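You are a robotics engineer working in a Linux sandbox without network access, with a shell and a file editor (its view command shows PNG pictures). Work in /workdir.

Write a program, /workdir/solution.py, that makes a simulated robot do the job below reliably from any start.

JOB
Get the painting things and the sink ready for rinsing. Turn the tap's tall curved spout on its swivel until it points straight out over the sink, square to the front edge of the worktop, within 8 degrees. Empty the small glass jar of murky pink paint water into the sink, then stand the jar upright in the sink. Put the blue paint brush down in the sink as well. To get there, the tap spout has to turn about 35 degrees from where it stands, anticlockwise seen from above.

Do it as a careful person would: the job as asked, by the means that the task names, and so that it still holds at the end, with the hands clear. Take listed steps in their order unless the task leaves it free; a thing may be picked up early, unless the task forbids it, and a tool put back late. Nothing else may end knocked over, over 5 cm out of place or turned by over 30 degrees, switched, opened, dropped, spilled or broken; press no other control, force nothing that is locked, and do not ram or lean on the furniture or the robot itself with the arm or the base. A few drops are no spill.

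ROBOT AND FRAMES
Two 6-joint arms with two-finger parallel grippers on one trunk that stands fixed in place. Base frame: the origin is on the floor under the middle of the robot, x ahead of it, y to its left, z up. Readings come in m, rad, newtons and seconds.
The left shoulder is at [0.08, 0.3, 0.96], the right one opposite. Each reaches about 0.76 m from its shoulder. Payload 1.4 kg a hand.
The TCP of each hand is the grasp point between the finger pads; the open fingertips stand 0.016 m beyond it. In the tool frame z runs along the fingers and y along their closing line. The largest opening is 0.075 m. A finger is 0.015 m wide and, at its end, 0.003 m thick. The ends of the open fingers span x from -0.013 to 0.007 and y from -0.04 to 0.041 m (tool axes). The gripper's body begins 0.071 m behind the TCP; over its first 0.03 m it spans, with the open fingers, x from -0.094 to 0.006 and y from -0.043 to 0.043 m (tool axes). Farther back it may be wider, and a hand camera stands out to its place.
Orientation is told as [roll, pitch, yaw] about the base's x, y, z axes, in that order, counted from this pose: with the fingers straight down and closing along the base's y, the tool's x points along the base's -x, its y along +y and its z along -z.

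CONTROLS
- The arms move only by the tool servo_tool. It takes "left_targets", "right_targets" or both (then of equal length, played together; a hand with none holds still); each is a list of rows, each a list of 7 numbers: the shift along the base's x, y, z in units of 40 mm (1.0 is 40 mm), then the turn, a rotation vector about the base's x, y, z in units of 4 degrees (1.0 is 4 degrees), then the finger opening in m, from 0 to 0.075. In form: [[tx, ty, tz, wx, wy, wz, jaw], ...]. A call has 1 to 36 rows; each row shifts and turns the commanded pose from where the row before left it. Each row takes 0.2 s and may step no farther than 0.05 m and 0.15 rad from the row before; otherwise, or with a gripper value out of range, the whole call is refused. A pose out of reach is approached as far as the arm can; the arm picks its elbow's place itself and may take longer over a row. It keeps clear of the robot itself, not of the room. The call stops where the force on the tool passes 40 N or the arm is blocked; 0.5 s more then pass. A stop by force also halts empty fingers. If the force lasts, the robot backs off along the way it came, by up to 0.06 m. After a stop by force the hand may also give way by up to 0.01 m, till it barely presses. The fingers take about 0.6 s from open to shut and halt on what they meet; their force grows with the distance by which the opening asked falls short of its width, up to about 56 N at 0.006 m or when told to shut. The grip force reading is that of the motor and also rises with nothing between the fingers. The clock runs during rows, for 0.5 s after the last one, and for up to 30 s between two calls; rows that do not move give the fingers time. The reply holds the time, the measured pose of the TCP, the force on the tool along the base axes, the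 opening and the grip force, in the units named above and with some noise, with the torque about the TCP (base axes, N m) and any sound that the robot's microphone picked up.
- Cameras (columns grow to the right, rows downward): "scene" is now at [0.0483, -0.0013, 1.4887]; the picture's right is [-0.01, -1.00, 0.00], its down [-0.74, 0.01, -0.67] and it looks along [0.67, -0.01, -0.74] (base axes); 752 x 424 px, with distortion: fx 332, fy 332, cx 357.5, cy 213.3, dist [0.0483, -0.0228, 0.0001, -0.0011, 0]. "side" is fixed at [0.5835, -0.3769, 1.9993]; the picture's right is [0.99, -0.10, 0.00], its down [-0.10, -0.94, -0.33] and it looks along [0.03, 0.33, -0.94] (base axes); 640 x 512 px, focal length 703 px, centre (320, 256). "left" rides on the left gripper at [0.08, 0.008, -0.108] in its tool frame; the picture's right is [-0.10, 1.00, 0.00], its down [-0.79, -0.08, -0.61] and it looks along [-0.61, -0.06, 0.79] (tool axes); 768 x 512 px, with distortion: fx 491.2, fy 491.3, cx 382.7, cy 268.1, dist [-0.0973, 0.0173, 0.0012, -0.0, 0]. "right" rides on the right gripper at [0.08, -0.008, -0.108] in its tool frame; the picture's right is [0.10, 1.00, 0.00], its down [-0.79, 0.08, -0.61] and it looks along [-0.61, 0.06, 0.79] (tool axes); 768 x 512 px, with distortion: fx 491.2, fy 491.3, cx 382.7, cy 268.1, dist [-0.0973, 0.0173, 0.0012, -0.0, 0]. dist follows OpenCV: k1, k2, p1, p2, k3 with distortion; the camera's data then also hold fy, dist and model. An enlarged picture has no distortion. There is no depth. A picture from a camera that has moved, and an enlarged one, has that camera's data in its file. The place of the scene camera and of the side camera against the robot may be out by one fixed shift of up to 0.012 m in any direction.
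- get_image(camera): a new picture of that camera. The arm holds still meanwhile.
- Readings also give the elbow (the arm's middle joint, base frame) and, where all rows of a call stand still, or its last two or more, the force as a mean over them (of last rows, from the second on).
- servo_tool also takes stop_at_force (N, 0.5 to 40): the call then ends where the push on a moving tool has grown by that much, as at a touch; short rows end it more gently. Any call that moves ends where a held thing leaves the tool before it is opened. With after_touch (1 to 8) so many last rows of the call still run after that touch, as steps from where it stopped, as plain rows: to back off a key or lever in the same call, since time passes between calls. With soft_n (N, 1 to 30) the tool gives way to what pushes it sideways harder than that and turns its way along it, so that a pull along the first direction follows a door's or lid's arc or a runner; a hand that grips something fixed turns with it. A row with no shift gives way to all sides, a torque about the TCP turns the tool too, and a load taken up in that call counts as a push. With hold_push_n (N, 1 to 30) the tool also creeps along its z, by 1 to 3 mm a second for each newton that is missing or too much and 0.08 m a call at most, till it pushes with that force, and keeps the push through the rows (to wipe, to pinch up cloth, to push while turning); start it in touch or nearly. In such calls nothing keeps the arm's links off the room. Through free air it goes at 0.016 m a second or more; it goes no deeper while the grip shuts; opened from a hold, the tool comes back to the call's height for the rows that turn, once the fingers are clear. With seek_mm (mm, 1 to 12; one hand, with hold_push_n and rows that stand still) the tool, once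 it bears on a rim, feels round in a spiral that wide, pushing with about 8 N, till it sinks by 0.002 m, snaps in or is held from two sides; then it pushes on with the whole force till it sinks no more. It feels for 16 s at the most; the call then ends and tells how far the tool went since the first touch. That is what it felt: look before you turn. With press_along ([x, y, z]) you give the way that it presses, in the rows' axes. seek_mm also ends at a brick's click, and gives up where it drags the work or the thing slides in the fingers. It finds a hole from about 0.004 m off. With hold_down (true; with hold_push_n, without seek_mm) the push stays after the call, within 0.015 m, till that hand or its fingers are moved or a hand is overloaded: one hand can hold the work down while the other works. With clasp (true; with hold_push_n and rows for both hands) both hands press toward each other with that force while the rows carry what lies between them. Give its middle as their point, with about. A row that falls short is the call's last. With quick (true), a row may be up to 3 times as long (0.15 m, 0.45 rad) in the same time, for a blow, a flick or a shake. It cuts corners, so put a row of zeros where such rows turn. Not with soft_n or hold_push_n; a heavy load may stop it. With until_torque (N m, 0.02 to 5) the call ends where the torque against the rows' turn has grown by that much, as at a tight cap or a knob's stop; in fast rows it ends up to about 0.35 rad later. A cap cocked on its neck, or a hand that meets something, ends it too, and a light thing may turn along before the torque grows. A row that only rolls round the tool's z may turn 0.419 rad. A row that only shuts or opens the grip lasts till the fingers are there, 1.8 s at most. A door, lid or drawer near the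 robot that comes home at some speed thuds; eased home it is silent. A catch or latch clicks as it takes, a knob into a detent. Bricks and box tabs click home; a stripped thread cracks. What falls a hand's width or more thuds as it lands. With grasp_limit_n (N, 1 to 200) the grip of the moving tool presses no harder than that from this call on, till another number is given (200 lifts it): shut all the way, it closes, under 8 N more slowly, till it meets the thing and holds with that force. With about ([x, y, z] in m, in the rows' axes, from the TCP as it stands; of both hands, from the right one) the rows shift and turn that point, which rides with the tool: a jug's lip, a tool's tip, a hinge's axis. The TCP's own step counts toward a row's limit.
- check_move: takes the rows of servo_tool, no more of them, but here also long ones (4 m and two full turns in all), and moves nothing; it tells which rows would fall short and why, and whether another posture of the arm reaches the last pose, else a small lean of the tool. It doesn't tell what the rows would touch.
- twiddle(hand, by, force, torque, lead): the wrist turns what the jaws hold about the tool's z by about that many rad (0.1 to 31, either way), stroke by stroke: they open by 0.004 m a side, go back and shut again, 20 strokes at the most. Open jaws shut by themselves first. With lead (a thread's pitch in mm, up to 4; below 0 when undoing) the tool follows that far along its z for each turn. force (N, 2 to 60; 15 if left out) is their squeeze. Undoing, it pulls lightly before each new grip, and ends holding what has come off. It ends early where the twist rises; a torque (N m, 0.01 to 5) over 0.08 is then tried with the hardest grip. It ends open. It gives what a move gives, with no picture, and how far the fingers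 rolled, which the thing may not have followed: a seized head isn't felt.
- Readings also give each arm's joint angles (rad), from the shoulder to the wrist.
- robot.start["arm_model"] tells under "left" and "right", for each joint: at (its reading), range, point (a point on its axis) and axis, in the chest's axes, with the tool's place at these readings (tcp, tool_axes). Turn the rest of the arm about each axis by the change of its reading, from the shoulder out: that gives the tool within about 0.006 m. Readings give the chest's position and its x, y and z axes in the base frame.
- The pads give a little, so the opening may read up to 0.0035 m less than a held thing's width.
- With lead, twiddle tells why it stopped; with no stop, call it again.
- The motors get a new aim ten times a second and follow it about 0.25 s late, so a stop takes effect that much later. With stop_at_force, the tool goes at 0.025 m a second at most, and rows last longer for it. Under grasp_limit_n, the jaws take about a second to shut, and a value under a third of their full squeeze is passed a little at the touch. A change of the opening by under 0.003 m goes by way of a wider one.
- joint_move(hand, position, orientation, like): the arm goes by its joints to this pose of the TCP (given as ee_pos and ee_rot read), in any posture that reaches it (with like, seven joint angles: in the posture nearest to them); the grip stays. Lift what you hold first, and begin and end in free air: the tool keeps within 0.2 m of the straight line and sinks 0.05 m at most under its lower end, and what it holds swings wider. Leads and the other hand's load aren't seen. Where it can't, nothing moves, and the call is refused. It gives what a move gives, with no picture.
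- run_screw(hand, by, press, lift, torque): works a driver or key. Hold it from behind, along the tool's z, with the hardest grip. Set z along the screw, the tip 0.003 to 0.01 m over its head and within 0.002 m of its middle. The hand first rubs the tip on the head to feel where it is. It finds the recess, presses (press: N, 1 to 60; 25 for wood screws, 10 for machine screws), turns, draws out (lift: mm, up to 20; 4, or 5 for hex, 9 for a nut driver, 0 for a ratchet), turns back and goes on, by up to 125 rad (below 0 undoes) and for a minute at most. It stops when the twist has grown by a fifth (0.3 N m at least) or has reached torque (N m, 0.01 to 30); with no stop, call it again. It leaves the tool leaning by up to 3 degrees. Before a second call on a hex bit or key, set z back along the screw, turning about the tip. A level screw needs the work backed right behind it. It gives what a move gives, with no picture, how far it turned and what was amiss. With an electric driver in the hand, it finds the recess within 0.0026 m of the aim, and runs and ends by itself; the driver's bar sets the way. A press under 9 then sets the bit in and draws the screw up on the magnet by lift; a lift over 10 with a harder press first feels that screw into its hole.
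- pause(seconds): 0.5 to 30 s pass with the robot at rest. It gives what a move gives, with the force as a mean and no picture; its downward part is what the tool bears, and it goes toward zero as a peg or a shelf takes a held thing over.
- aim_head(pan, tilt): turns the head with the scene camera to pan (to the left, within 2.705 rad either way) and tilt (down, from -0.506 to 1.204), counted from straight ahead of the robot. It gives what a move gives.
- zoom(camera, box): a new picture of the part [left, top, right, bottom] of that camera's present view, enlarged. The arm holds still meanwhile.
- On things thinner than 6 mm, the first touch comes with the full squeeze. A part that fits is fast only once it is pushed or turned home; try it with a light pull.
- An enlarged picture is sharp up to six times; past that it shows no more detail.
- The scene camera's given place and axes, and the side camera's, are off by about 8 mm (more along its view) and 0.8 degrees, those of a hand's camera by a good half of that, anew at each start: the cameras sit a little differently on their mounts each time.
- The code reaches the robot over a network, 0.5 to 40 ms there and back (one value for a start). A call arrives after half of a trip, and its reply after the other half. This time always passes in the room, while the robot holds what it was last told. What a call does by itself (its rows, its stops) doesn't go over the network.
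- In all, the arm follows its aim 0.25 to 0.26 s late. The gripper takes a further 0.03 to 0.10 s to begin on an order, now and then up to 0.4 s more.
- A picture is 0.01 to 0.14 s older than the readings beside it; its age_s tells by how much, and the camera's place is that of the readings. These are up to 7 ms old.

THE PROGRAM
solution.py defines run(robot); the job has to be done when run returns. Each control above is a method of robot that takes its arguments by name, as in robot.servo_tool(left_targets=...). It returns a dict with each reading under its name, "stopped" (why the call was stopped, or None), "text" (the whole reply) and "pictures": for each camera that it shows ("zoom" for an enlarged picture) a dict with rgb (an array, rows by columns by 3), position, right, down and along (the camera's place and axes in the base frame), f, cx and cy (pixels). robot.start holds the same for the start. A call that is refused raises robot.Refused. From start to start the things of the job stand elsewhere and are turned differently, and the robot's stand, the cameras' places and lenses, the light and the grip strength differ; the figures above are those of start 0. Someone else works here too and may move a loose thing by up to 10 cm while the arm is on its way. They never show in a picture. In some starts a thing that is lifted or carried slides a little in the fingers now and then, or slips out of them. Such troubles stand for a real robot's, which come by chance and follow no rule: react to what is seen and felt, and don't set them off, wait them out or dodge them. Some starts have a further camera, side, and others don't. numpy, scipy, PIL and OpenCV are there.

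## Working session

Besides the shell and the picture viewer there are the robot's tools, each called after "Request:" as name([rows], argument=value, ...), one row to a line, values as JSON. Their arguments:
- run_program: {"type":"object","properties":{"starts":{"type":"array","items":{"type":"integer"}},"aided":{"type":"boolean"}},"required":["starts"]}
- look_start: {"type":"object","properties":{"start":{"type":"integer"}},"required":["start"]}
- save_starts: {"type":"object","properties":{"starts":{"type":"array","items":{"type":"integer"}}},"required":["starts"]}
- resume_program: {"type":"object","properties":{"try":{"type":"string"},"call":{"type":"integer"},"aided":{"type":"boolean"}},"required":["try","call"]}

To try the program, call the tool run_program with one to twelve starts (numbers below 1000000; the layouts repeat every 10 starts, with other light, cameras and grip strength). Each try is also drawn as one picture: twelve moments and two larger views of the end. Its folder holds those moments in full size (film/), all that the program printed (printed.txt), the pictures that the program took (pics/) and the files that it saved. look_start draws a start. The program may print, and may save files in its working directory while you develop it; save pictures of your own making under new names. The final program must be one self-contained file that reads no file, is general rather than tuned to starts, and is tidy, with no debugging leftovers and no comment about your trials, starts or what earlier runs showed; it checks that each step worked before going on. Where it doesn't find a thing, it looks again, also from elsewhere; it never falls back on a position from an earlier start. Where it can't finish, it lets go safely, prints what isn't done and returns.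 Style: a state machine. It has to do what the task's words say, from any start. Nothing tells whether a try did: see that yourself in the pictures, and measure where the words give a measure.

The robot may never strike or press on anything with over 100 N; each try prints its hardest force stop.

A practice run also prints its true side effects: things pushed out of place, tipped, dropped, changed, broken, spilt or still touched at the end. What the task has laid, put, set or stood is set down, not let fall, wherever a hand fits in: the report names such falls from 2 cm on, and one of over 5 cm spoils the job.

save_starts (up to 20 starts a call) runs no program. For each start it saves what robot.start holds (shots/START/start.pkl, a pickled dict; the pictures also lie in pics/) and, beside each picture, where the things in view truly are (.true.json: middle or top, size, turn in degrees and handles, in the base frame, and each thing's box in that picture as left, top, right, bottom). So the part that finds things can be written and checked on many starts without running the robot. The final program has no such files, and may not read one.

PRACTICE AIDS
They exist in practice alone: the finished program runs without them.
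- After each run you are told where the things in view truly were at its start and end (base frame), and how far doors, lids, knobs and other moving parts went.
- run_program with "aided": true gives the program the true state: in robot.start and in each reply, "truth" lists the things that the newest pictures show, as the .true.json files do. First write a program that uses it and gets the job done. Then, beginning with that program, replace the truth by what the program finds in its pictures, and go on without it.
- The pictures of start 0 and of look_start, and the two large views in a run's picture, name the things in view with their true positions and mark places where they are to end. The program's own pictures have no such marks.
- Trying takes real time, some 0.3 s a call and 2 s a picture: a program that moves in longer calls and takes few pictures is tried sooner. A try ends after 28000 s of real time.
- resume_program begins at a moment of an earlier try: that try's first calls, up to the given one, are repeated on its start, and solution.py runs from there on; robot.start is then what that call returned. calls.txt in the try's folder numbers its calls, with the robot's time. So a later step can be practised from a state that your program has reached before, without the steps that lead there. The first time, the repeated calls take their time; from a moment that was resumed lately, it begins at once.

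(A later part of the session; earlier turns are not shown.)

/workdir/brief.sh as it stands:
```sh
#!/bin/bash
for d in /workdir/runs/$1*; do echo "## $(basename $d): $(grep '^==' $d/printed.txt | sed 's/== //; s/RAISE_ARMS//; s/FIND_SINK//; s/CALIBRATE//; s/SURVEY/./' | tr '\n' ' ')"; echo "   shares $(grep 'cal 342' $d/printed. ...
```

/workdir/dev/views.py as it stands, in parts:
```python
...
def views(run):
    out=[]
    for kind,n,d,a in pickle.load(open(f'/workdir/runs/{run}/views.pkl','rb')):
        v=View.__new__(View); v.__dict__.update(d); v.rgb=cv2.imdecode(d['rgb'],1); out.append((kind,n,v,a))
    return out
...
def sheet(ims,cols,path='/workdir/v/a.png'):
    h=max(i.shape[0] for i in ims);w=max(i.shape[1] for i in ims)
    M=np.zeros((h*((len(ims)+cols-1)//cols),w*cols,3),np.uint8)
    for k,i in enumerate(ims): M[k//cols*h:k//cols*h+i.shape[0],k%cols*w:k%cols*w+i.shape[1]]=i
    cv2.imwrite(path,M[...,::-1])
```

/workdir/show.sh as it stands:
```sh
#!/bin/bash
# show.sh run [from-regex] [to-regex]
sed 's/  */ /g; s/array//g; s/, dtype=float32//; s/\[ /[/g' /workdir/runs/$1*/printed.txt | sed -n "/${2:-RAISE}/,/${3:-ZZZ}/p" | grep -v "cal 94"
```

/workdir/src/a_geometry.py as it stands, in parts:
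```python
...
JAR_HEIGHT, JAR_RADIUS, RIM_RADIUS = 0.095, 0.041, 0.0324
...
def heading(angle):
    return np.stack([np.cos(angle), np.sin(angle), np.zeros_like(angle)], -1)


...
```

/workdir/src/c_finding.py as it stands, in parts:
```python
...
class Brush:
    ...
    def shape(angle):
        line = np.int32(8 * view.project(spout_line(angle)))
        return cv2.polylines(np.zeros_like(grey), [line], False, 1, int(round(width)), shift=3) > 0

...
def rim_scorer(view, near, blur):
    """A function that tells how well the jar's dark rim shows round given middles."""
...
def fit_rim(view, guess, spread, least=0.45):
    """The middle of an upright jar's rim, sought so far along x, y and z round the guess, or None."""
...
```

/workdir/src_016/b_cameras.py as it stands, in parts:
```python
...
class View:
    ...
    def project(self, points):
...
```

```bash
cd /workdir; cat src/f_plans.py
```

```text
# ---------------------------------------------------------------------------------------------
# Planning
# ---------------------------------------------------------------------------------------------

@dataclass(eq=False)
class Way:
    """Poses for one hand to take in turn. At an ease of 1 it keeps 15 mm and 0.1 rad to spare."""

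    arm: Arm
    positions: np.ndarray
    axes: np.ndarray
    ease: float
    worth: float

    def __getitem__(self, index):
        return self.positions[index], self.axes[index]

    @property
    def possible(self):
        return self.ease > 0.4

    @property
    def first_joints(self):
        return self.arm.joints_for(*self[0])

    def shifted(self, shift):
        return replace(self, positions=self.positions + shift)

    def liked(self, more):
        return replace(self, worth=self.worth + more)

    def leading_to(self, *later):
        """The same way, judged together with those that have to follow it."""
        ways = (self, *later)
        return replace(self, ease=min(way.ease for way in ways), worth=sum(way.worth for way in ways))


def best_way(arm, room, positions, axes, hand, liking=0.0):
    """The best of many ways, given as arrays of ways by poses."""
    axes = np.broadcast_to(axes, (*positions.shape, 3))
    joints = arm.joints_for(positions, axes)
    ease = arm.model.slack(joints).min(1) / 0.1
    within = ease > 0
    if within.any():
        ease[within] = np.minimum(ease[within], arm.clearance(joints[within], room, hand).min(1) / 0.015)
    worth = liking - 4 * np.exp(-1.5 * ease) - 0.3 * np.abs(np.diff(joints, axis=1)).max((1, 2)) ** 2
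    best = worth.argmax()
    return Way(arm, positions[best], axes[best], ease[best], worth[best])


def choose(ways, purpose):
    possible = [way for way in ways if way.possible]
    if not possible:
        raise Setback(f"no hand can {purpose}")
    return max(possible, key=lambda way: way.worth)


def lookouts(arm, room, points, rng):
    """Safe postures high over the worktop, and which of the points the hand camera shows in each."""
    joints = rng.uniform([-0.3, -0.5, 0.8, -0.2, 0.7, -1.7], [0.9, 0.9, 2.2, 1.4, 2.4, 1.7], (1500, 6))
    joints = joints[(arm.clearance(joints, room, arm.hand) > 0.08) & (arm.pose_at(joints, arm.error)[0][:, 2] < 1.25)]
    free = 1.0 - arm.hidden_pixels()

    def shown(view):
        pixels = view.project(points)
        in_sight = (points[:, 2] > FLOOR_Z) | (inside_bowl(view.on_level(pixels, DECK_Z), BOWL_TOP) > 0)
        return view.shows(points, 30) & (sample(free, pixels) > 0.5) & in_sight

    return joints, np.array([shown(arm.view_at(arm.camera, posture, arm.error)) for posture in joints])


def plan_search(arm, room, rng):
    """A few postures whose pictures together show the most of the bowl, the worktop and the spout."""
    floor = np.column_stack(combinations(np.linspace(-0.15, 0.15, 13), np.linspace(-0.19, 0.19, 15), [FLOOR_Z]))
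    top = np.column_stack(combinations(np.linspace(-0.3, 0.1, 9), np.linspace(-0.6, 0.6, 25), [WORKTOP_Z]))
    spout = np.vstack([spout_line(angle) for angle in (-0.6, 0.0, 0.6)])
    joints, shown = lookouts(arm, room, np.vstack([floor, top[inside_bowl(top, BOWL_TOP) < 0], spout]), rng)
    for _ in range(4):
        best = shown.sum(1).argmax()
        shown = shown & ~shown[best]
        yield joints[best]


def plan_calibration(arm, room, rng):
    """The posture whose picture of the sink tells the most about the arm's errors."""
    joints, shown = lookouts(arm, room, SINK_OUTLINE.points, rng)

    def gain(k):
        pixels, normals = SINK_OUTLINE.in_view(arm.view_at(arm.camera, joints[k], arm.error))
        views = [arm.view_at(arm.camera, joints[k], arm.error + 1e-5 * step) for step in np.eye(15)]
        effect = np.array([((view.project(SINK_OUTLINE.points) - pixels) * normals).sum(1)[shown[k]] for view in views])
        information = np.linalg.slogdet(np.eye(15) + arm.doubt @ effect @ effect.T / 1e-9)[1]
        return information - length(joints[k] - arm.joints)

    return joints[max(np.argsort(-shown.sum(1))[:60], key=gain)]


def plan_withdrawal(arm, room):
    """Poses that draw the open fingers off whatever lies between them, upward if there is room."""
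    position, axes = arm.pose
    ways = -heading(np.radians(np.arange(-90, 91, 10)))[:, [1, 2, 0]] @ axes.T
    return best_way(arm, room, position + times([0.05, 0.075, 0.1], ways[:, None]), axes, arm.hand, ways[:, 2])


def plan_swing(arm, room):
    """Poses: before the nozzle, round it along its arc as far toward straight as the arm can, and off it."""
    skew, lean, height, short, left_over = combinations(np.radians([-15, 0, 15]), np.radians(np.arange(70, 121, 5)),
                                                        [0.014, 0.03], np.linspace(0, 0.009, 4), np.linspace(0, 0.7, 8))
    angles = np.linspace(room.spout, left_over * room.spout, 8, axis=1)[:, np.r_[0, 0:8, 7]]
    nozzle = TAP - 2 * BEND_RADIUS * heading(angles) + times(NOZZLE_Z + height[:, None], UP)
    yaw = bearing(nozzle - arm.shoulder) + skew[:, None]
    positions = nozzle - times(np.r_[0.06, np.zeros(8), 0.06] + short[:, None], heading(yaw))
    liking = -1.0 * (left_over > 0) - 2 * left_over - 200 * short - 0.1 * (np.abs(lean - np.pi / 2) + np.abs(skew))
    return best_way(arm, room, positions, tool_axes(yaw, lean[:, None]), palm_balls(OPEN), liking)


def pinch_poses(rims, yaw, side, heights, lean=PINCH_LEAN):
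    """Poses astride a jar's left (side 1) or right (-1) wall, with the fingertips at heights over the rim."""
    tips = [0.013, side * 0.028, 0] + times(heights, [0, -side * np.tan(PINCH_BANK), 1])
    axes = tool_axes(yaw, lean, side * PINCH_BANK)
    return rims + apply(turn(times(yaw, UP)), tips) - FINGERTIP * axes[..., 2], axes


def pinched_jar(side, lean=PINCH_LEAN):
    """The jar in tool axes."""
    position, axes = pinch_poses(0.0, 0.0, side, -PINCH_DEPTH, lean)
    return Jar(-position @ axes, UP @ axes)


def plan_jar_pick(arm, room, side):
    """Poses: looking down on the rim, just over it, astride the wall, and lifted."""
    rim, (yaw, steeper) = room.jar.rim, combinations(np.radians(np.arange(-120, 121, 5)), [0.3, 0.2, 0.1, 0.0])
    poses = pinch_poses(rim + times([0, 0, 0, 0.03], UP), yaw[:, None], side, [0.035, 0.018] + [-PINCH_DEPTH] * 2,
                        PINCH_LEAN - np.outer(steeper, [1, 0, 0, 0]))
    liking = 4 * steeper - 0.1 * np.abs(yaw - bearing(rim - arm.shoulder))
    return best_way(arm, room.without_jar(), *poses, hand_balls(PINCH_GAP), liking)


def plan_pour(arm, room, pick, side):
    """Poses: five that carry the jar from its pick over the bowl, and ten that tip it away from the fingers."""
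    room, jar, rng = room.without_jar(), pinched_jar(side), np.random.default_rng(0)
    hand, (position, axes) = np.vstack([hand_balls(0.01), jar.balls()]), pick[-1]

    def way(guesses):
        """A guess gives the rim's place and the swing before and after tipping, and a skew of the lip."""
        over, end = np.moveaxis(guesses[:, :8].reshape(-1, 2, 4) * [0.1, 0.15, 0.05, 1.5] + [0, 0, 1.03, 0], 1, 0)
        part = np.linspace(0.2, 1, 5)
        rims = times(1 - part, position + axes @ jar.rim) + times(part, over[:, None, :3])
        upright = turn(times(np.outer(over[:, 3], part), UP)) @ axes
        carry = arm.joints_for(rims - upright @ jar.rim, upright)
        hinge = heading(bearing(axes @ jar.rim) + np.pi / 2 + 0.5 * guesses[:, 8])
        tipped = turn(times(end[:, 3], UP)) @ turn(POUR_TILT * hinge) @ axes
        tip = np.linspace(carry[:, -1], arm.joints_for(end[:, :3] - tipped @ jar.rim, tipped), 11, axis=1)
        return np.hstack([carry, tip[:, 1:]])

    def judge(joints):
        positions, turned = arm.pose_at(joints, arm.error)
        mouth = turned @ jar.axis
        lip = positions + turned @ jar.rim + RIM_RADIUS * unit(np.cross(mouth, np.cross(mouth, UP)))
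        aim = np.minimum(inside_bowl(lip, BOWL_TOP), inside_bowl(lip + 0.06 * mouth, BOWL_TOP))
        pouring = np.minimum((aim - 0.05) / 0.035, (length(lip - positions) - 0.05) / 0.007)
        ease = np.min([arm.model.slack(joints) / 0.1, arm.clearance(joints, room, hand) / 0.015,
                       np.where(mouth[..., 2] < 0.9, pouring, np.inf)], axis=(0, 2))
        height = np.average(lip[..., 2], axis=1, weights=0.3 + np.exp(-4 * mouth[..., 2] ** 2))
        return ease, -4 * np.exp(-1.5 * ease) - 8 * height - 0.05 * np.ptp(joints, axis=1).sum(1)

    guesses = rng.uniform(-1, 1, (1500, 9))
    for rounds, keep in ((0, 200), (50, 80), (80, 1)):
        guesses = evolve(lambda crowd: judge(way(crowd))[1], guesses, rounds, rng)[:keep]
    return Way(arm, *arm.pose_at(way(guesses)[0], arm.error), *np.ravel(judge(way(guesses))))


def plan_jar_stand(arm, room, side, lean=PINCH_LEAN):
    """Poses: over a spot of the bowl's floor that leaves room for the brush, just over it, down, and off."""
    x, y, yaw = combinations(np.linspace(-0.09, 0.1, 9), np.linspace(-0.14, 0.14, 13),
                             np.radians(np.arange(-110, 111, 10)))
    foot = np.column_stack([x, y, 0 * x + FLOOR_Z])
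    flat = length(foot - DRAIN) > DRAIN_RADIUS + JAR_RADIUS + 0.014
    poses = pinch_poses(foot[flat, None] + times(JAR_HEIGHT + np.array([0.08, 0.025, 0, 0]), UP), yaw[flat, None],
                        side, [-PINCH_DEPTH] * 3 + [0.03], lean)
    liking = 2 * np.minimum(length(foot[flat] - [-0.05, 0.03, FLOOR_Z]), 0.2)
    return best_way(arm, room.without_jar(), *poses, hand_balls(PINCH_GAP), liking)


def brush_poses(middles, yaw, bank, hold, heights):
    """Poses with the fingertips at heights over brushes that lie along yaw.

    A hold gives the lean of the fingers and how far the brush's middle lies ahead of them.
    """
    lean, ahead = hold
    axes = tool_axes(yaw, lean, bank)
    tips = np.array(list(itertools.product((-0.007, FINGER_EDGE), (-0.006, 0.006), [FINGERTIP])))
    down = middles - ahead * heading(yaw) - 0.012 * axes[:, :, 2] * [1, 1, 0] - times((axes[:, 2] @ tips.T).min(1), UP)
    return down[:, None] + times(heights, UP), axes[:, None]


def plan_brush_pick(arm, room, brush, hold):
    """Poses: over the brush, just over it, round it, and lifted."""
    flip, bank = combinations([0, np.pi], np.radians(np.arange(-16, 17, 4)))
    poses = brush_poses(brush.middle, brush.direction + flip, bank, hold, [0.08, 0.02, 0, 0.04])
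    return best_way(arm, room, *poses, palm_balls(BRUSH_GAP), -8 * bank ** 2 - np.square(hold) @ [0.3, 300])


def plan_brush_lay(arm, room, hold):
    """Poses: over a free place of the bowl's floor, just over it, down, and off."""
    x, y, yaw, bank = combinations(np.linspace(-0.09, 0.06, 7), np.linspace(-0.14, 0.14, 11),
                                   np.radians(np.arange(-105, 106, 15)), np.radians(np.arange(-30, 31, 10)))
    middle = np.column_stack([x, y, 0 * x + FLOOR_Z])
    line = middle[:, None] + times(np.linspace(-0.5, 0.5, 9) * BRUSH_LENGTH, heading(yaw)[:, None])
    free = (room.distance(line + 0.03 * UP).min(1) > 0.029) & (length(middle - DRAIN) > DRAIN_RADIUS + 0.015)
    liking = -1.5 * bank ** 2 - 0.6 * (line[..., 0].min(1) < -0.045)
    poses = brush_poses(middle[free], yaw[free], bank[free], hold, [0.07, 0.018, 0, 0.06])
    return best_way(arm, room, *poses, palm_balls(BRUSH_GAP), liking[free])


def plan_brush_moves(arms, room, brush):
    """Picks of the brush, each with its lay: in the sink or, for the other hand, on the worktop between the two."""
    edge = [(WORKTOP_FRONT + DECK_FRONT) / 2, np.mean([arm.shoulder[1] for arm in arms]), WORKTOP_Z]
    grips = list(itertools.product(arms, itertools.product(BRUSH_LEANS, [0.0, 0.028])))
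    picks = [plan_brush_pick(arm, room, brush, hold) for arm, hold in grips]
    relays = [plan_brush_pick(arm, room, Brush(np.array(edge), np.pi / 2), hold) for arm, hold in grips]
    lays = [plan_brush_lay(arm, room, hold) for arm, hold in grips]
    onward = max(map(Way.leading_to, relays, lays), key=lambda way: way.worth)
    options = {pick.leading_to(lay): lay for pick, lay in zip(picks, lays)}
    options.update({pick.leading_to(relay, onward).liked(-0.5): relay for pick, relay in zip(picks, relays)})
    return options


def plan_brush_turns(arms, room, brush):
    """Strokes that push an end of the brush aside, liked by the grips they allow. Poses: over, down, across, up."""
    for end, side in itertools.product((1, -1), repeat=2):
        along, across = times([end, side], heading(brush.direction + np.array([0, np.pi / 2])))
        spot, stroke = brush.middle + 0.05 * along, times([-0.025, -0.025, 0.05, 0.04], across)
        turned = Brush(brush.middle + 0.02 * across, brush.direction + end * side * np.radians(30))
        if on_worktop(turned.middle, 0.05) and inside_bowl(turned.middle, BOWL_TOP) < -0.05:
            gain = max(way.worth for way in plan_brush_moves(arms, room, turned)) - across[0]
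            yaw, lean, bank = combinations(np.linspace(-2, 2, 17), BRUSH_LEANS, np.linspace(-0.75, 0.75, 7))
            positions, axes = brush_poses(spot, yaw, bank, (lean, 0.0), [0.06, 0, 0, 0.06])
            for arm in arms:
                yield best_way(arm, room, positions + stroke, axes, palm_balls(0.01), gain - 3 * axes[:, 0, 2, 2])
```

```bash
cd /workdir; cat src/g_job.py
```

```text
# ---------------------------------------------------------------------------------------------
# The job
# ---------------------------------------------------------------------------------------------

class State(Enum):
    RAISE_ARMS = auto()
    FIND_SINK = auto()
    SURVEY = auto()
    SEARCH = auto()
    CALIBRATE = auto()
    TURN_SPOUT = auto()
    PICK_JAR = auto()
    EMPTY_JAR = auto()
    STAND_JAR = auto()
    PICK_BRUSH = auto()
    TURN_BRUSH = auto()
    LAY_BRUSH = auto()
    RECOVER = auto()
    GIVE_UP = auto()
    DONE = auto()


class Job:
    """Each state is a method of the same name that returns the next state.

    SURVEY follows every step: it looks at the result and goes on to the first step that is not done.
    A Setback in a step leads to RECOVER, which frees the hand and goes back to SURVEY.
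    """

    AFTER_SETBACK = {State.RAISE_ARMS: State.RAISE_ARMS, State.FIND_SINK: State.FIND_SINK, State.GIVE_UP: State.DONE}
    MOST_VISITS = {State.RAISE_ARMS: 2, State.FIND_SINK: 2, State.SURVEY: 30, State.RECOVER: 15}

    def __init__(self, robot):
        self.robot, self.rng = robot, np.random.default_rng(0)
        self.head, self.arms = Head(robot), [Arm(robot, "left"), Arm(robot, "right")]
        self.room = Room(0.0, [])
        self.pan = self.overview = None                 # the head's place for a survey, and its picture
        self.spout = self.jar = self.brush = None       # what has been seen since the last survey began
        self.arm = None                                 # the arm at work
        self.pick = self.pour = self.lay = None         # its ways with the thing that it takes
        self.side = None                                # the side of the jar that it pinches
        self.poured = False                             # whether the jar was seen empty in the hand after a pour

    def run(self):
        state, visits = State.RAISE_ARMS, Counter()
        while state is not State.DONE:
            visits[state] += 1
            if visits[state] > self.MOST_VISITS.get(state, 7):
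                state = State.GIVE_UP
            try:
                state = getattr(self, state.name.lower())()
            except (Setback, self.robot.Refused) as setback:
                print(f"{state.name}: {setback}")
                state = self.AFTER_SETBACK.get(state, State.RECOVER)

    # Getting to know the room.

    def raise_arms(self):
        for arm in self.arms:
            arm.calibrate_camera(View(self.robot.start["pictures"][arm.side]))
            arm.rise()
            arm.move(np.linspace(arm.goal, arm.PARKED, 12), arm.BRISK)
        return State.FIND_SINK

    def find_sink(self):
        if not any(self.head.aim(pan) for pan in (self.robot.start["head pan, tilt"][0], 0.0, -0.4, 0.4)):
            raise Setback("the sink is not in sight")
        self.pan = bearing([0, 0.15, 0] - self.head.base)
        for arm in self.arms:
            arm.error[6:9] = self.head.base
        return State.SURVEY

    def survey(self):
        for arm in self.arms:
            arm.park(self.room)
        self.arm = self.spout = self.jar = self.brush = None
        if not any(self.head.aim(self.pan + change) for change in (0.0, -0.15, 0.15)):
            raise Setback("the sink is not in sight")
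        self.overview = self.head.look()
        self._find_things(self.overview, self.head.zoom)
        self._find_clutter()
        return self._next_step()

    def search(self):
        for view, zoom in self._other_views():
            self._find_things(view, zoom)
            if self._next_step() is not State.SEARCH:
                for arm in self.arms:
                    arm.park(self.room)
                self._find_clutter()
                return self._next_step()
        return State.GIVE_UP

    def calibrate(self):
        arm = self.arm = next(arm for arm in self.arms if not arm.calibrated)
        for _ in range(8):
            arm.travel(plan_calibration(arm, self.room, self.rng), self.room)
            view = arm.look()
            arm.calibrate_camera(view)
            arm.calibrate_joints(view)
            if arm.calibrated:
                break
        return State.SURVEY

    def _other_views(self):
        for change in (0.45, -0.45):
            if self.head.aim(self.pan + change):
                yield self.head.look(), self.head.zoom
        for arm in self.arms:
            for joints in plan_search(arm, self.room, self.rng):
                arm.travel(joints, self.room)
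                view = arm.look()
                yield view, lambda point, radius: view
            arm.park(self.room)

    def _find_things(self, view, zoom):
        """Look for whatever has not been seen yet. zoom(point, radius) gives a closer view."""
        if self.spout is None and view.shows(spout_line(0.0)).all():
            self.spout = find_spout(zoom(TAP + [-BEND_RADIUS, 0, BEND_Z], 0.2))
        self.jar = self.jar or find_jar(view, zoom, self.room.jar)
        self.brush = self.brush or find_brush(view)
        if self.brush is None and view.shows(DRAIN):
            self.brush = find_brush(zoom(DRAIN, 0.25))
        self.room.spout = self.room.spout if self.spout is None else self.spout
        self.room.jar = self.jar or self.room.jar

    def _find_clutter(self):
        known = [thing.balls() for thing in (self.jar, self.brush) if thing]
        known += [balls_at(*arm.balls(arm.PARKED, arm.hand)) for arm in self.arms]
        self.room.posts = find_clutter(self.overview, np.vstack(known))

    def _steps_left(self):
        """The steps that are not seen to be done, in their order, each with the state that begins it."""
        steps = [("turn the spout straight", State.TURN_SPOUT, self.spout, lambda spout: abs(spout) < STRAIGHT),
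                 ("empty the jar into the sink", State.PICK_JAR, self.jar, lambda jar: self.poured and not jar.full),
                 ("stand the jar in the sink", State.PICK_JAR, self.jar, lambda jar: jar.in_sink),
                 ("put the brush in the sink", State.PICK_BRUSH, self.brush, lambda brush: brush.in_sink)]
        return {words: State.SEARCH if thing is None else state
                for words, state, thing, done in steps if thing is None or not done(thing)}

    def _next_step(self):
        if not all(arm.calibrated for arm in self.arms):
            return State.CALIBRATE
        return next(iter(self._steps_left().values()), State.DONE)

    # The steps.

    def turn_spout(self):
        swing = choose([plan_swing(arm, self.room) for arm in self.arms], "reach the spout")
        arm = self.arm = swing.arm
        arm.travel(swing.first_joints, self.room)
        arm.follow(*swing[1])
        arm.settle(0.003)
        arm.grip(force=20)
        if abs(arm.gap - 2 * TUBE_RADIUS) > 0.009:
            raise Setback("the fingers missed the spout")
        arm.follow(*swing[2:-1], arm.SLOW)
        arm.settle(0.003, most=0.2)
        arm.let_go()
        arm.follow(*swing[-1])
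        self.room.spout = bearing(TAP - swing.positions[-2])
        return State.SURVEY

    def pick_jar(self):
        options = {}
        for arm, side in itertools.product(self.arms, (1, -1)):
            pick, stand = plan_jar_pick(arm, self.room, side), plan_jar_stand(arm, self.room, side)
            if pick.leading_to(stand).ease > 0:
                pour = plan_pour(arm, self.room, pick, side)
                options[pick.leading_to(pour, stand)] = side, pour
        self.pick = choose(options, "take the jar")
        self.side, self.pour = options[self.pick]
        arm = self.arm = self.pick.arm
        arm.open(PINCH_GAP)
        arm.travel(self.pick.first_joints, self.room)
        rim = fit_rim(arm.look(), self.jar.rim, (0.015, 0.015, 0.008))
        if rim is None or length(rim - self.jar.rim) > 0.025:
            raise Setback("the jar is not where it was")
        self.pick = self.pick.shifted(rim - self.jar.rim)
        arm.follow(*self.pick[1], arm.STEADY)
        arm.follow(*self.pick[2], arm.SLOW)
        arm.settle(0.002, most=0.03)
        arm.grip()
        if not LEAST_PINCH < arm.gap < 0.016 or (self.jar.full and not self._holds_water()):
            raise Setback("the fingers missed the jar's wall")
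        arm.load = pinched_jar(self.side).balls()
        arm.follow(*self.pick[3], arm.SLOW, EMPTY_WEIGHT if self.poured else FULL_WEIGHT)
        self._check_pinch()
        arm.settle(0.008)
        arm.follow(*self.pour[:5], arm.STEADY)
        self._check_pinch()
        return State.EMPTY_JAR

    def empty_jar(self):
        arm = self.arm
        arm.follow(*self.pour[5:9])
        arm.follow(*self.pour[9:], arm.STEADY, EMPTY_WEIGHT)
        self.robot.pause(seconds=2.5)
        arm.follow(*self.pour[:3:-1], arm.BRISK)
        self.poured = not self._holds_water()
        return State.STAND_JAR if self.poured else State.EMPTY_JAR

    def stand_jar(self):
        """Stand the jar down, leaning the hand less by as much as the jar has pivoted in the fingers."""
        arm = self.arm
        leans = PINCH_LEAN - PIVOT_PER_GAP * np.linspace(arm.first_gap - arm.gap, 0, 3)
        options = {plan_jar_stand(arm, self.room, self.side, lean).liked(-5 * lean): lean for lean in leans}
        stand = choose(options, "stand the jar in the sink")
        self.room.jar = pinched_jar(self.side, options[stand]).carried(*stand[2])
        self._set_down(stand, self.room.without_jar())
        return State.SURVEY

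    def pick_brush(self):
        options = plan_brush_moves(self.arms, self.room, self.brush)
        if not any(way.possible for way in options):
            return State.TURN_BRUSH
        self.pick = choose(options, "take the brush")
        self.lay = options[self.pick]
        arm = self.arm = self.pick.arm
        arm.open(BRUSH_GAP)
        arm.travel(self.pick.first_joints, self.room)
        arm.follow(*self.pick[1])
        self._aim_at_brush()
        arm.follow(*self.pick[2], arm.SLOW)
        arm.settle(most=0.025)
        self._aim_at_brush()
        arm.grip()
        if not 0.002 < arm.gap < 0.012:
            raise Setback("the fingers missed the brush")
        position, axes = arm.pose
        self.brush.direction = bearing(np.cross(axes[:, 1], UP))
        arm.load = balls_at((self.brush.balls()[::3, :3] - position) @ axes, 0.008)
        arm.follow(*self.pick[3], arm.SLOW)
        return State.LAY_BRUSH

    def turn_brush(self):
        """With the fingertips, push round a brush that lies too awkwardly for a grip."""
        stroke = choose(plan_brush_turns(self.arms, self.room, self.brush), "reach the brush")
        arm = self.arm = stroke.arm
        arm.open(0.006)
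        arm.travel(stroke.first_joints, self.room)
        for k in (1, 2, 3):
            arm.follow(*stroke[k], arm.SLOW)
        return State.SURVEY

    def lay_brush(self):
        self._set_down(self.lay, self.room, opening=0.018)
        return State.SURVEY

    def _check_pinch(self):
        if self.arm.gap < LEAST_PINCH:
            raise Setback("the jar slides in the fingers")

    def _holds_water(self):
        view = self.arm.look()
        return shows_water(view, pinched_jar(self.side).carried(*self.arm.pose))

    def _aim_at_brush(self):
        shift = fit_brush(self.arm.look(), self.brush)
        if shift is None:
            raise Setback("the brush is not where it was")
        self.pick, self.brush.middle = self.pick.shifted(shift), self.brush.middle + shift

    def _set_down(self, way, room, opening=None):
        """Set down what the hand holds by a way of four poses: over a place, just over it, down, and off."""
        arm = self.arm
        arm.travel(way.first_joints, room)
        arm.follow(*way[1:3], arm.SLOW)
        arm.follow(*way[2], weight=0.0)
        arm.settle(0.007, most=0.02)
        if arm.pose[0][2] > way.positions[2, 2] + 0.05:
            raise Setback("the hand does not get down")
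        arm.let_go(opening)
        arm.follow(*way[3], arm.SLOW)

    # When something goes wrong.

    def recover(self):
        """Put back what the hand still holds, open it and draw it back."""
        if self.arm and self.arm.holds:
            self.arm.put_back()
        self._free_hand()
        return State.SURVEY

    def give_up(self):
        print("Not seen to be done:", "; ".join(self._steps_left()))
        if self.arm and self.arm.holds:
            self.arm.lower(self.room.without_jar())
        self._free_hand()
        return State.DONE

    def _free_hand(self):
        if self.arm:
            self.arm.open()
            withdrawal = plan_withdrawal(self.arm, self.room)
            if withdrawal.ease > 0:
                self.arm.follow(*withdrawal[:])


def run(robot):
    Job(robot).run()
```

```bash
cd /workdir; cat dev/hooks.py; cat dev/exp_fault.py; cat dev/views.py; ls runs | tail -12; bash brief.sh 023
```

```text
# ---- development hooks ----
np.set_printoptions(precision=1, suppress=True, linewidth=220)
_N = [0]; _fit = fit_rim
def _wrap(owner, name, after=None, before=None):
    f = owner[name] if isinstance(owner, dict) else getattr(owner, name)
    def g(*a, **k):
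        if before: before(*a, **k)
        r = f(*a, **k)
        if after: after(r, *a, **k)
        return r
    owner.__setitem__(name, g) if isinstance(owner, dict) else setattr(owner, name, g)
class _Robot:
    def __init__(s, r): s.r = r; s.start = r.start; s.Refused = r.Refused
    def __getattr__(s, n):
        def f(**k):
            _N[0] += 1
            return getattr(s.r, n)(**k)
        return f
_KNOWN = ('t', 'text', 'pictures', 'stopped', 'chest position', 'chest axes', 'head pan, tilt', 'truth')
def _rd(r, a, reply):
    if not hasattr(a, 'command'): return
    extra = {k: v for k, v in reply.items() if k not in _KNOWN and not k.startswith(("left_", "right_")) and "allow" not in k}
    print(f"   #{_N[0]} t{reply['t']:.0f} {a.side[0]} at", a.pose[0] * 1e3, 'miss', (a.pose[0] - a.pose_at(a.goal, a.error)[0]) * 1e3, 'qlag', ((a.command - a.joints - a.weight * a.model.sag(a.goal)) * 1e3).astype(int), ''.join('-0+'[int(d) + 1] for d in a._dir),
          'F', np.array(reply[a.side + '_ft_force']).round().astype(int), f"gap {a.gap*1e3:.1f} {reply[a.side + '_gripper_force']}", str(reply["stopped"] or "")[:70], {k: v for k, v in extra.items() if "stopped" not in k} or "")
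def _pl(a, postures, **k):
    a._dir = getattr(a, '_dir', np.zeros(6))
    for d in np.diff(np.vstack([a.command, postures]), axis=0): a._dir = np.where(np.abs(d) > 3e-4, np.sign(d), a._dir)
_wrap(Arm, '_play', before=_pl)
_wrap(Arm, '_read', _rd)
for _s in State:
    if _s is not State.DONE: _wrap(Job, _s.name.lower(), before=lambda j, n=_s.name: print('==', n))
_wrap(globals(), 'calibrate', lambda r, place, im, o, e, d: print(f'   #{_N[0]} cal {len(o.points)} share {r[2]:.2f}', r[0] * 1e3, 'moved', (place(r[0]).position - place(e).position) * 1e3))
_wrap(globals(), 'fit_rim', lambda r, v, g, s, **k: print(f'   #{_N[0]} rim', None if r is None else (r * 1e3, (r - g) * 1e3, rim_scorer(v, g, 0.0003)(r[None]) * 100)))
_wrap(globals(), 'find_brush', lambda r, v: print(f'   #{_N[0]} brush', r and (r.middle * 1e3, round(np.degrees(r.direction)))))
_wrap(globals(), 'find_spout', lambda r, v: print(f'   #{_N[0]} spout', r if r is None else round(np.degrees(r), 1)))
_wrap(globals(), 'choose', lambda r, w, p: print('   choose', p, r.arm.side, round(r.ease, 2), round(r.worth, 2), 'lean', round(np.degrees(np.arccos(-r.axes[0][2, 2]))), 'bank', round(np.degrees(np.arcsin(r.axes[0][2, 1])))))
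_wrap(globals(), 'fit_brush', lambda r, v, b: print(f'   #{_N[0]} fitb', None if r is None else r * 1e3))
_wrap(globals(), 'shows_water', lambda r, v, b: print(f'   #{_N[0]} water', r))
_VIEWS = []
def _keep(kind):
    def f(v, *a, **k):
        d = dict(v.__dict__); d['rgb'] = cv2.imencode('.png', v.rgb)[1]; _VIEWS.append((kind, _N[0], d, [dict(x.__dict__) if isinstance(x, (Jar, Brush)) else x for x in a]))
    return f
for _n in ('fit_rim', 'find_brush', 'find_spout', 'fit_brush', 'shows_water'): _wrap(globals(), _n, before=_keep(_n))
def run(robot):
    import pickle
    try:
        Job(_Robot(robot)).run()
    finally:
        pickle.dump(_VIEWS, open('views.pkl', 'wb'))
        print(' ' * 2500)

# Test of the recovery: a shallow first grip, then made-up setbacks while carrying.
_todo = ['shallow', 'over', 'tipped', 'down', 'brush']
_grip = Arm.grip
def _g(arm, force=200):
    if force == 200 and _todo[:1] == ['shallow']:
        _todo.pop(0); goal = arm.goal; p, ax = arm.pose_at(goal, arm.error)
        arm.follow(p + 0.024 * unit(UP - ax[:, 1] * ax[2, 1]), ax, arm.SLOW); arm.settle(0.003)
        _grip(arm); arm.trail = [goal, arm.goal]; arm.load = np.ones((1, 4)); arm.gap = max(arm.gap, 0.0021)
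        raise Setback('TEST shallow')
    _grip(arm, force)
Arm.grip = _g
_empty = Job.empty_jar
def _e(self):
    if _todo[:1] == ['over']: raise Setback('TEST ' + _todo.pop(0))
    if _todo[:1] == ['tipped']:
        self.arm.follow(*self.pour[5:8]); raise Setback('TEST ' + _todo.pop(0))
    return _empty(self)
Job.empty_jar = _e
_set = Job._set_down
def _s(self, way, room, opening=None):
    if _todo[:1] == ['down'] or (opening and _todo):
        self.arm.travel(way.first_joints, room); raise Setback('TEST ' + _todo.pop(0))
    _set(self, way, room, opening)
Job._set_down = _s
import pickle,glob,sys,cv2,numpy as np
sys.path.insert(0,'/workdir')
S={}
exec(''.join(open(f).read() for f in sorted(glob.glob('/workdir/src/[a-z]_*.py'))),S)
globals().update({k:v for k,v in S.items() if not k.startswith('__')})
np.set_printoptions(precision=1,suppress=True,linewidth=200)
def views(run):
    out=[]
    for kind,n,d,a in pickle.load(open(f'/workdir/runs/{run}/views.pkl','rb')):
        v=View.__new__(View); v.__dict__.update(d); v.rgb=cv2.imdecode(d['rgb'],1); out.append((kind,n,v,a))
    return out
def runs(pat): return [p.split('/')[-2] for p in sorted(glob.glob(f'/workdir/runs/{pat}/views.pkl'))]
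def is_hand(v): return v.position[2]<1.35
def sheet(ims,cols,path='/workdir/v/a.png'):
    h=max(i.shape[0] for i in ims);w=max(i.shape[1] for i in ims)
    M=np.zeros((h*((len(ims)+cols-1)//cols),w*cols,3),np.uint8)
    for k,i in enumerate(ims): M[k//cols*h:k//cols*h+i.shape[0],k%cols*w:k%cols*w+i.shape[1]]=i
    cv2.imwrite(path,M[...,::-1])
021_start3
021_start33
021_start43
022_start41
022_start46
022_start50
022_start64
022_start67
022_start69
023_start2
023_start64
023_start71
## 023_start2:   .  .  . TURN_SPOUT . PICK_JAR RECOVER . PICK_JAR RECOVER . PICK_JAR RECOVER . PICK_JAR EMPTY_JAR STAND_JAR RECOVER . SEARCH GIVE_UP 
   shares 0.94 0.95 0.89 0.82 0.93 0.88 0.82 0.79 0.86 0.84 0.96 0.95 
PICK_JAR: TEST shallow
EMPTY_JAR: TEST over
EMPTY_JAR: TEST tipped
STAND_JAR: TEST down
Not seen to be done: empty the jar into the sink; stand the jar in the sink; put the brush in the sink
## 023_start64:   .  .  . TURN_SPOUT . PICK_JAR RECOVER . PICK_JAR RECOVER . PICK_JAR RECOVER . PICK_JAR RECOVER . PICK_JAR RECOVER . PICK_JAR EMPTY_JAR STAND_JAR RECOVER . PICK_BRUSH LAY_BRUSH RECOVER . PICK_BRUSH LAY_BRUSH . 
   shares 0.96 0.97 0.78 0.76 0.65 0.88 0.95 0.93 0.78 0.84 0.95 
PICK_JAR: TEST shallow
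EMPTY_JAR: TEST over
PICK_JAR: the jar slides in the fingers
PICK_JAR: stopped in row 24 (left hand): the held thing left the tool; the commanded pose is now the measured one
EMPTY_JAR: TEST tipped
STAND_JAR: TEST down
LAY_BRUSH: TEST brush
#197 t573 l {'heard': 'thud'}
## 023_start71:   .  .  . TURN_SPOUT . PICK_JAR RECOVER . PICK_JAR RECOVER . PICK_JAR RECOVER . SEARCH PICK_JAR RECOVER . SEARCH GIVE_UP 
   shares 0.91 0.93 0.90 0.92 0.66 0.86 0.86 0.87 0.94 0.92 0.83 0.97 0.93 0.95 0.97 0.93 
PICK_JAR: TEST shallow
EMPTY_JAR: TEST over
PICK_JAR: stopped in row 24 (right hand): the held thing left the tool; the commanded pose is now the measured one
PICK_JAR: the jar is not where it was
Not seen to be done: empty the jar into the sink; stand the jar in the sink; put the brush in the sink
```

```bash
cd /workdir; bash show.sh 023_start2 | tail -70 | cut -c1-190
```

```text
 #133 t354 r at [-500.5 -346. 1098. ] miss [1.3 -2.7 0.3] qlag [4 -1 -3 13 0 -5] --+++- F [2 1 1] gap 35.8 0.1 
 #134 t360 r at [-253.6 -186.7 1054.3] miss [-2.4 -0.1 0. ] qlag [1 8 -9 0 2 -8] ++--+- F [-2 -2 -2] gap 35.8 0.0 
 #135 rim (([-262.2, -172.9, 1007.1]), ([-1.7, 0.4, 2.1]), ([94.7]))
 #136 t364 r at [-255.1 -191.4 1034.5] miss [1. 0.7 -2.4] qlag [-3 -14 9 -8 -7 -11] --+--- F [4 2 1] gap 35.8 0.1 
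 #137 t368 r at [-253.3 -204.3 991.1] miss [0.5 0.5 2.2] qlag [-3 -4 13 -13 -7 -11] -++--- F [1 0 1] gap 35.8 0.0 
 #138 t370 r at [-253.2 -204.8 989. ] miss [0.7 -0. 0.1] qlag [-4 -8 16 -14 -11 -11] --+--- F [1 1 2] gap 35.8 0.1 
 #139 t371 r at [-253.3 -205.1 988.5] miss [0.6 -0.3 -0.4] qlag [-3 -8 14 -12 -10 -6] --+--- F [0 0 1] gap 10.0 57.5 
 #140 water True
 #141 t374 r at [-253. -205.8 1014.9] miss [0.8 -1. -4. ] qlag [-1 -8 -5 7 -10 2] +--+++ F [-1 0 -6] gap 10.0 57.8 
 #142 t381 r at [-157.6 -159. 1097. ] miss [1.9 -1.2 3.5] qlag [-2 8 -5 17 -14 -4] -+-+-- F [-3 0 -6] gap 10.0 58.1 
== EMPTY_JAR
 #143 t386 r at [55.2 -124.4 1117.4] miss [-2.3 -2.4 0.4] qlag [1 10 -8 -10 -8 -9] ++---- F [-5 0 -4] gap 10.0 58.4 
 #144 t393 r at [74.6 -81.4 1133.3] miss [42.5 -14.1 21. ] qlag [3 -1 7 -31 -8 -20] ++---- F [-15 -1 -1] gap 10.0 57.5 
 #145 t397 r at [35.4 -70.1 1113.4] miss [3.3 -2.7 1.1] qlag [3 15 -17 -14 -5 -17] ++---- F [-9 0 1] gap 10.0 57.9 
 #147 t406 r at [-154.8 -156.8 1091. ] miss [4.8 0.9 -2.5] qlag [-1 -15 9 7 2 3] --++++ F [5 0 1] gap 9.9 58.1 
 #148 water False
== STAND_JAR
 choose stand the jar in the sink right 2.01 -3.39 lean 42 bank -15
 #149 t410 r at [14. -151.6 901.4] miss [0.6 -3.1 4.5] qlag [4 14 -15 10 1 6] ++--++ F [4 0 0] gap 9.9 57.9 
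STAND_JAR: TEST down
== RECOVER
 #150 t418 r at [-125.2 -156.1 1098.1] miss [128.6 48.6 109.1] qlag [1 7 0 -8 -21 -4] +++-++ F [-2 1 -2] gap 9.9 58.2 
 #151 t426 r at [91.2 -111.2 1129. ] miss [345. 93.6 140. ] qlag [4 3 -10 -33 -12 -17] +++-++ F [-15 0 -4] gap 9.9 58.1 
 #152 t433 r at [49.3 -70. 1102. ] miss [303.1 134.8 113. ] qlag [1 -28 -2 -7 14 -10] +++-++ F [9 -1 -6] gap 9.9 58.0 
 #153 t441 r at [81.7 -111.4 1111.4] miss [335.6 93.4 122.5] qlag [-2 -30 2 -14 0 -8] +++-++ F [1 0 -4] gap 9.9 57.9 
 #154 t449 r at [-161.1 -159.6 1085.7] miss [92.7 45.1 96.8] qlag [1 -15 3 1 0 6] +++-++ F [2 1 -1] gap 9.9 58.0 
 #155 t455 r at [-252.2 -206.5 989. ] miss [1.6 -1.7 0.1] qlag [5 -10 12 -8 2 8] +++-++ F [2 0 0] gap 9.9 57.7 
 #156 t457 r at [-252.8 -206.9 988.6] miss [1. -2.1 -0.3] qlag [7 -5 4 -1 5 7] ++++-+ F [2 0 2] gap 9.9 58.0 
 #157 t458 r at [-253. -207.6 988.7] miss [-0.2 -0.7 0.1] qlag [0 0 0 -1 -1 1] -+-+-- F [-1 0 -1] gap 9.9 58.0 
 #158 t460 r at [-252.2 -207.6 989.2] miss [0.6 -0.7 0.6] qlag [3 0 0 2 3 0] -+-+-- F [-2 0 -1] gap 35.4 0.1 
 #159 t462 r at [-252.1 -207.6 989.3] miss [0.7 -0.7 0.7] qlag [3 0 0 2 3 0] -+-+-- F [-2 1 -1] gap 35.4 0.1 
 #160 t465 r at [-256.7 -184.3 1085. ] miss [-0. -2. -0.9] qlag [11 1 -3 2 13 7] ++-+++ F [-3 -2 -3] gap 35.4 0.0 
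== SURVEY
 #161 t470 r at [-499.9 -347. 1099.7] miss [2. -3.6 1.9] qlag [-3 -9 5 11 -6 2] --++-- F [2 1 1] gap 35.4 0.1 
 #162 t472 r at [-500.5 -346.3 1098.8] miss [1.4 -3. 1. ] qlag [-2 -4 0 12 -6 2] --++-- F [2 1 2] gap 74.8 0.1 
 #164 spout -4.0
 #165 rim None
 #166 rim None
 #166 brush (([-265. , -22.4, 910. ]), -79)
== SEARCH
 #169 cal 342 share 0.96 [-694.6 92. 1.7 -1.8 -0.1 -3.2] moved [-44.6 92. 1.7]
 #171 rim None
 #172 rim None
 #175 cal 342 share 0.95 [-697.9 103.3 4. -0.1 2.7 -3.4] moved [-47.9 103.3 4. ]
 #177 rim None
 #178 rim None
 #179 t490 l at [-263.9 299. 1152.7] miss [-3.2 2.7 -4.3] qlag [3 10 -18 -3 0 -4] ++--+- F [-3 1 -3] gap 75.0 0.1 
 #180 rim None
 #180 rim None
 #181 t496 l at [-359.5 211.8 1178.2] miss [1.4 0.4 -0.7] qlag [0 -2 0 1 -7 2] ++-+-+ F [1 0 0] gap 75.0 0.1 
 #182 rim None
 #182 rim None
 #183 t501 l at [-361.1 359.8 1024.6] miss [-0.5 -1.2 -1.2] qlag [0 -6 4 -5 9 2] +-+-++ F [3 -2 1] gap 75.0 0.0 
 #185 t508 l at [-283.3 133.6 1210.7] miss [-0. 1.7 -2. ] qlag [-1 1 -6 0 -11 -8] ++---- F [-2 2 -3] gap 75.0 0.1 
 #186 rim None
 #187 t516 l at [-505. 538.9 1095.8] miss [2. -0.8 1.6] qlag [-17 0 4 0 -8 -5] --++-+ F [1 -1 0] gap 75.0 0.1 
 #188 t518 l at [-505. 538.9 1095.7] miss [2. -0.8 1.6] qlag [-19 0 4 1 -10 -8] --++-+ F [2 0 0] gap 75.0 0.1 
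 #189 t524 r at [-300.9 -5.2 1222.2] miss [-2. -2.2 -1.4] qlag [2 12 -16 1 -4 0] ++---+ F [-2 -2 -2] gap 74.8 0.1 
 #190 rim None
 #190 rim None
 #191 t532 r at [-263.5 -185.7 1203.7] miss [0.8 -0.2 -2.1] qlag [0 -7 4 -5 -3 -8] --+--- F [1 0 1] gap 74.8 0.0 
 #193 t539 r at [-277.6 -127.8 1141.4] miss [1.9 -0.1 1.1] qlag [7 -5 7 1 11 4] +-+-++ F [1 -1 2] gap 74.8 0.2 
 #195 t542 r at [-174.6 -99.2 1171.9] miss [-1.4 -0.3 1.1] qlag [-1 10 -10 5 -5 5] -+-+-+ F [-3 1 -2] gap 74.8 0.0 
 #196 rim None
 #196 rim None
 #197 t549 r at [-499.2 -345.3 1100.2] miss [2.7 -1.9 2.5] qlag [-3 -5 6 9 0 -5] --+++- F [-1 -2 0] gap 74.8 0.1 
 #198 t550 r at [-499.2 -345.2 1100.1] miss [2.7 -1.8 2.4] qlag [-4 -5 5 9 0 -6] --+++- F [-2 -1 1] gap 74.8 0.1 
== GIVE_UP
Not seen to be done: empty the jar into the sink; stand the jar in the sink; put the brush in the sink
 
```

```bash
cd /workdir; cat > dev/t55.py <<'E'
from views import *
V=[x for x in views('023_start2') if x[0]=='fit_rim' and x[1]>=165]
ims=[]
for kind,n,v,a in V:
    g,sp=a[0],a[1]
    true=np.array([-0.2622+0.01,-0.1729,1.005])
    r=fit_rim(v,true,(0.03,0.03,0),least=0)
    sc=rim_scorer(v,true,0.0003)(r[None]) if r is not None else None
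    print(n,v.rgb.shape,g*1e3,sp,None if r is None else r*1e3,sc if sc is None else round(float(sc[0]),2))
    im=v.rgb.copy()
    c=v.project(g+RIM_RADIUS*heading(np.linspace(0,6.28,40)))
    for p in c: cv2.circle(im,tuple(np.int32(p)),1,(0,255,0),-1)
    if g[2]>0.9 or len(ims)<2: ims.append(cv2.resize(im,(512,int(512*im.shape[0]/im.shape[1]))))
sheet(ims[:6],3)
E
cd dev; OMP_NUM_THREADS=1 python t55.py
```

```text
165 (421, 752, 3) [   5.  -116.7  835. ] (0.1, 0.1, 0) [-259.3 -174.9 1005. ] 0.78
166 (421, 752, 3) [  0.   0. 835.] (0.17, 0.17, 0) [-259.5 -175.1 1005. ] 0.88
171 (421, 752, 3) [   5.  -116.7  835. ] (0.1, 0.1, 0) [-258. -175. 1005.] 0.4
172 (421, 752, 3) [  0.   0. 835.] (0.17, 0.17, 0) [-258.4 -174.7 1005. ] 0.53
177 (421, 752, 3) [   5.  -116.7  835. ] (0.1, 0.1, 0) [-259.4 -175.  1005. ] 0.88
178 (421, 752, 3) [  0.   0. 835.] (0.17, 0.17, 0) [-259.3 -175.  1005. ] 0.89
180 (512, 768, 3) [   5.  -116.7  835. ] (0.1, 0.1, 0) [-257.3 -181.8 1005. ] 0.33
180 (512, 768, 3) [  0.   0. 835.] (0.17, 0.17, 0) [-257.3 -181.8 1005. ] 0.33
182 (512, 768, 3) [   5.  -116.7  835. ] (0.1, 0.1, 0) [-249.  -189.5 1005. ] 0.25
182 (512, 768, 3) [  0.   0. 835.] (0.17, 0.17, 0) [-249.  -189.5 1005. ] 0.25
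186 (512, 768, 3) [   5.  -116.7  835. ] (0.1, 0.1, 0) [-257.4 -185.4 1005. ] 0.53
190 (512, 768, 3) [   5.  -116.7  835. ] (0.1, 0.1, 0) [-239.5 -172.2 1005. ] 0.06
190 (512, 768, 3) [  0.   0. 835.] (0.17, 0.17, 0) [-239.5 -172.2 1005. ] 0.06
196 (512, 768, 3) [   5.  -116.7  835. ] (0.1, 0.1, 0) [-259.  -176.6 1005. ] 0.42
196 (512, 768, 3) [  0.   0. 835.] (0.17, 0.17, 0) [-259.  -176.6 1005. ] 0.42
```

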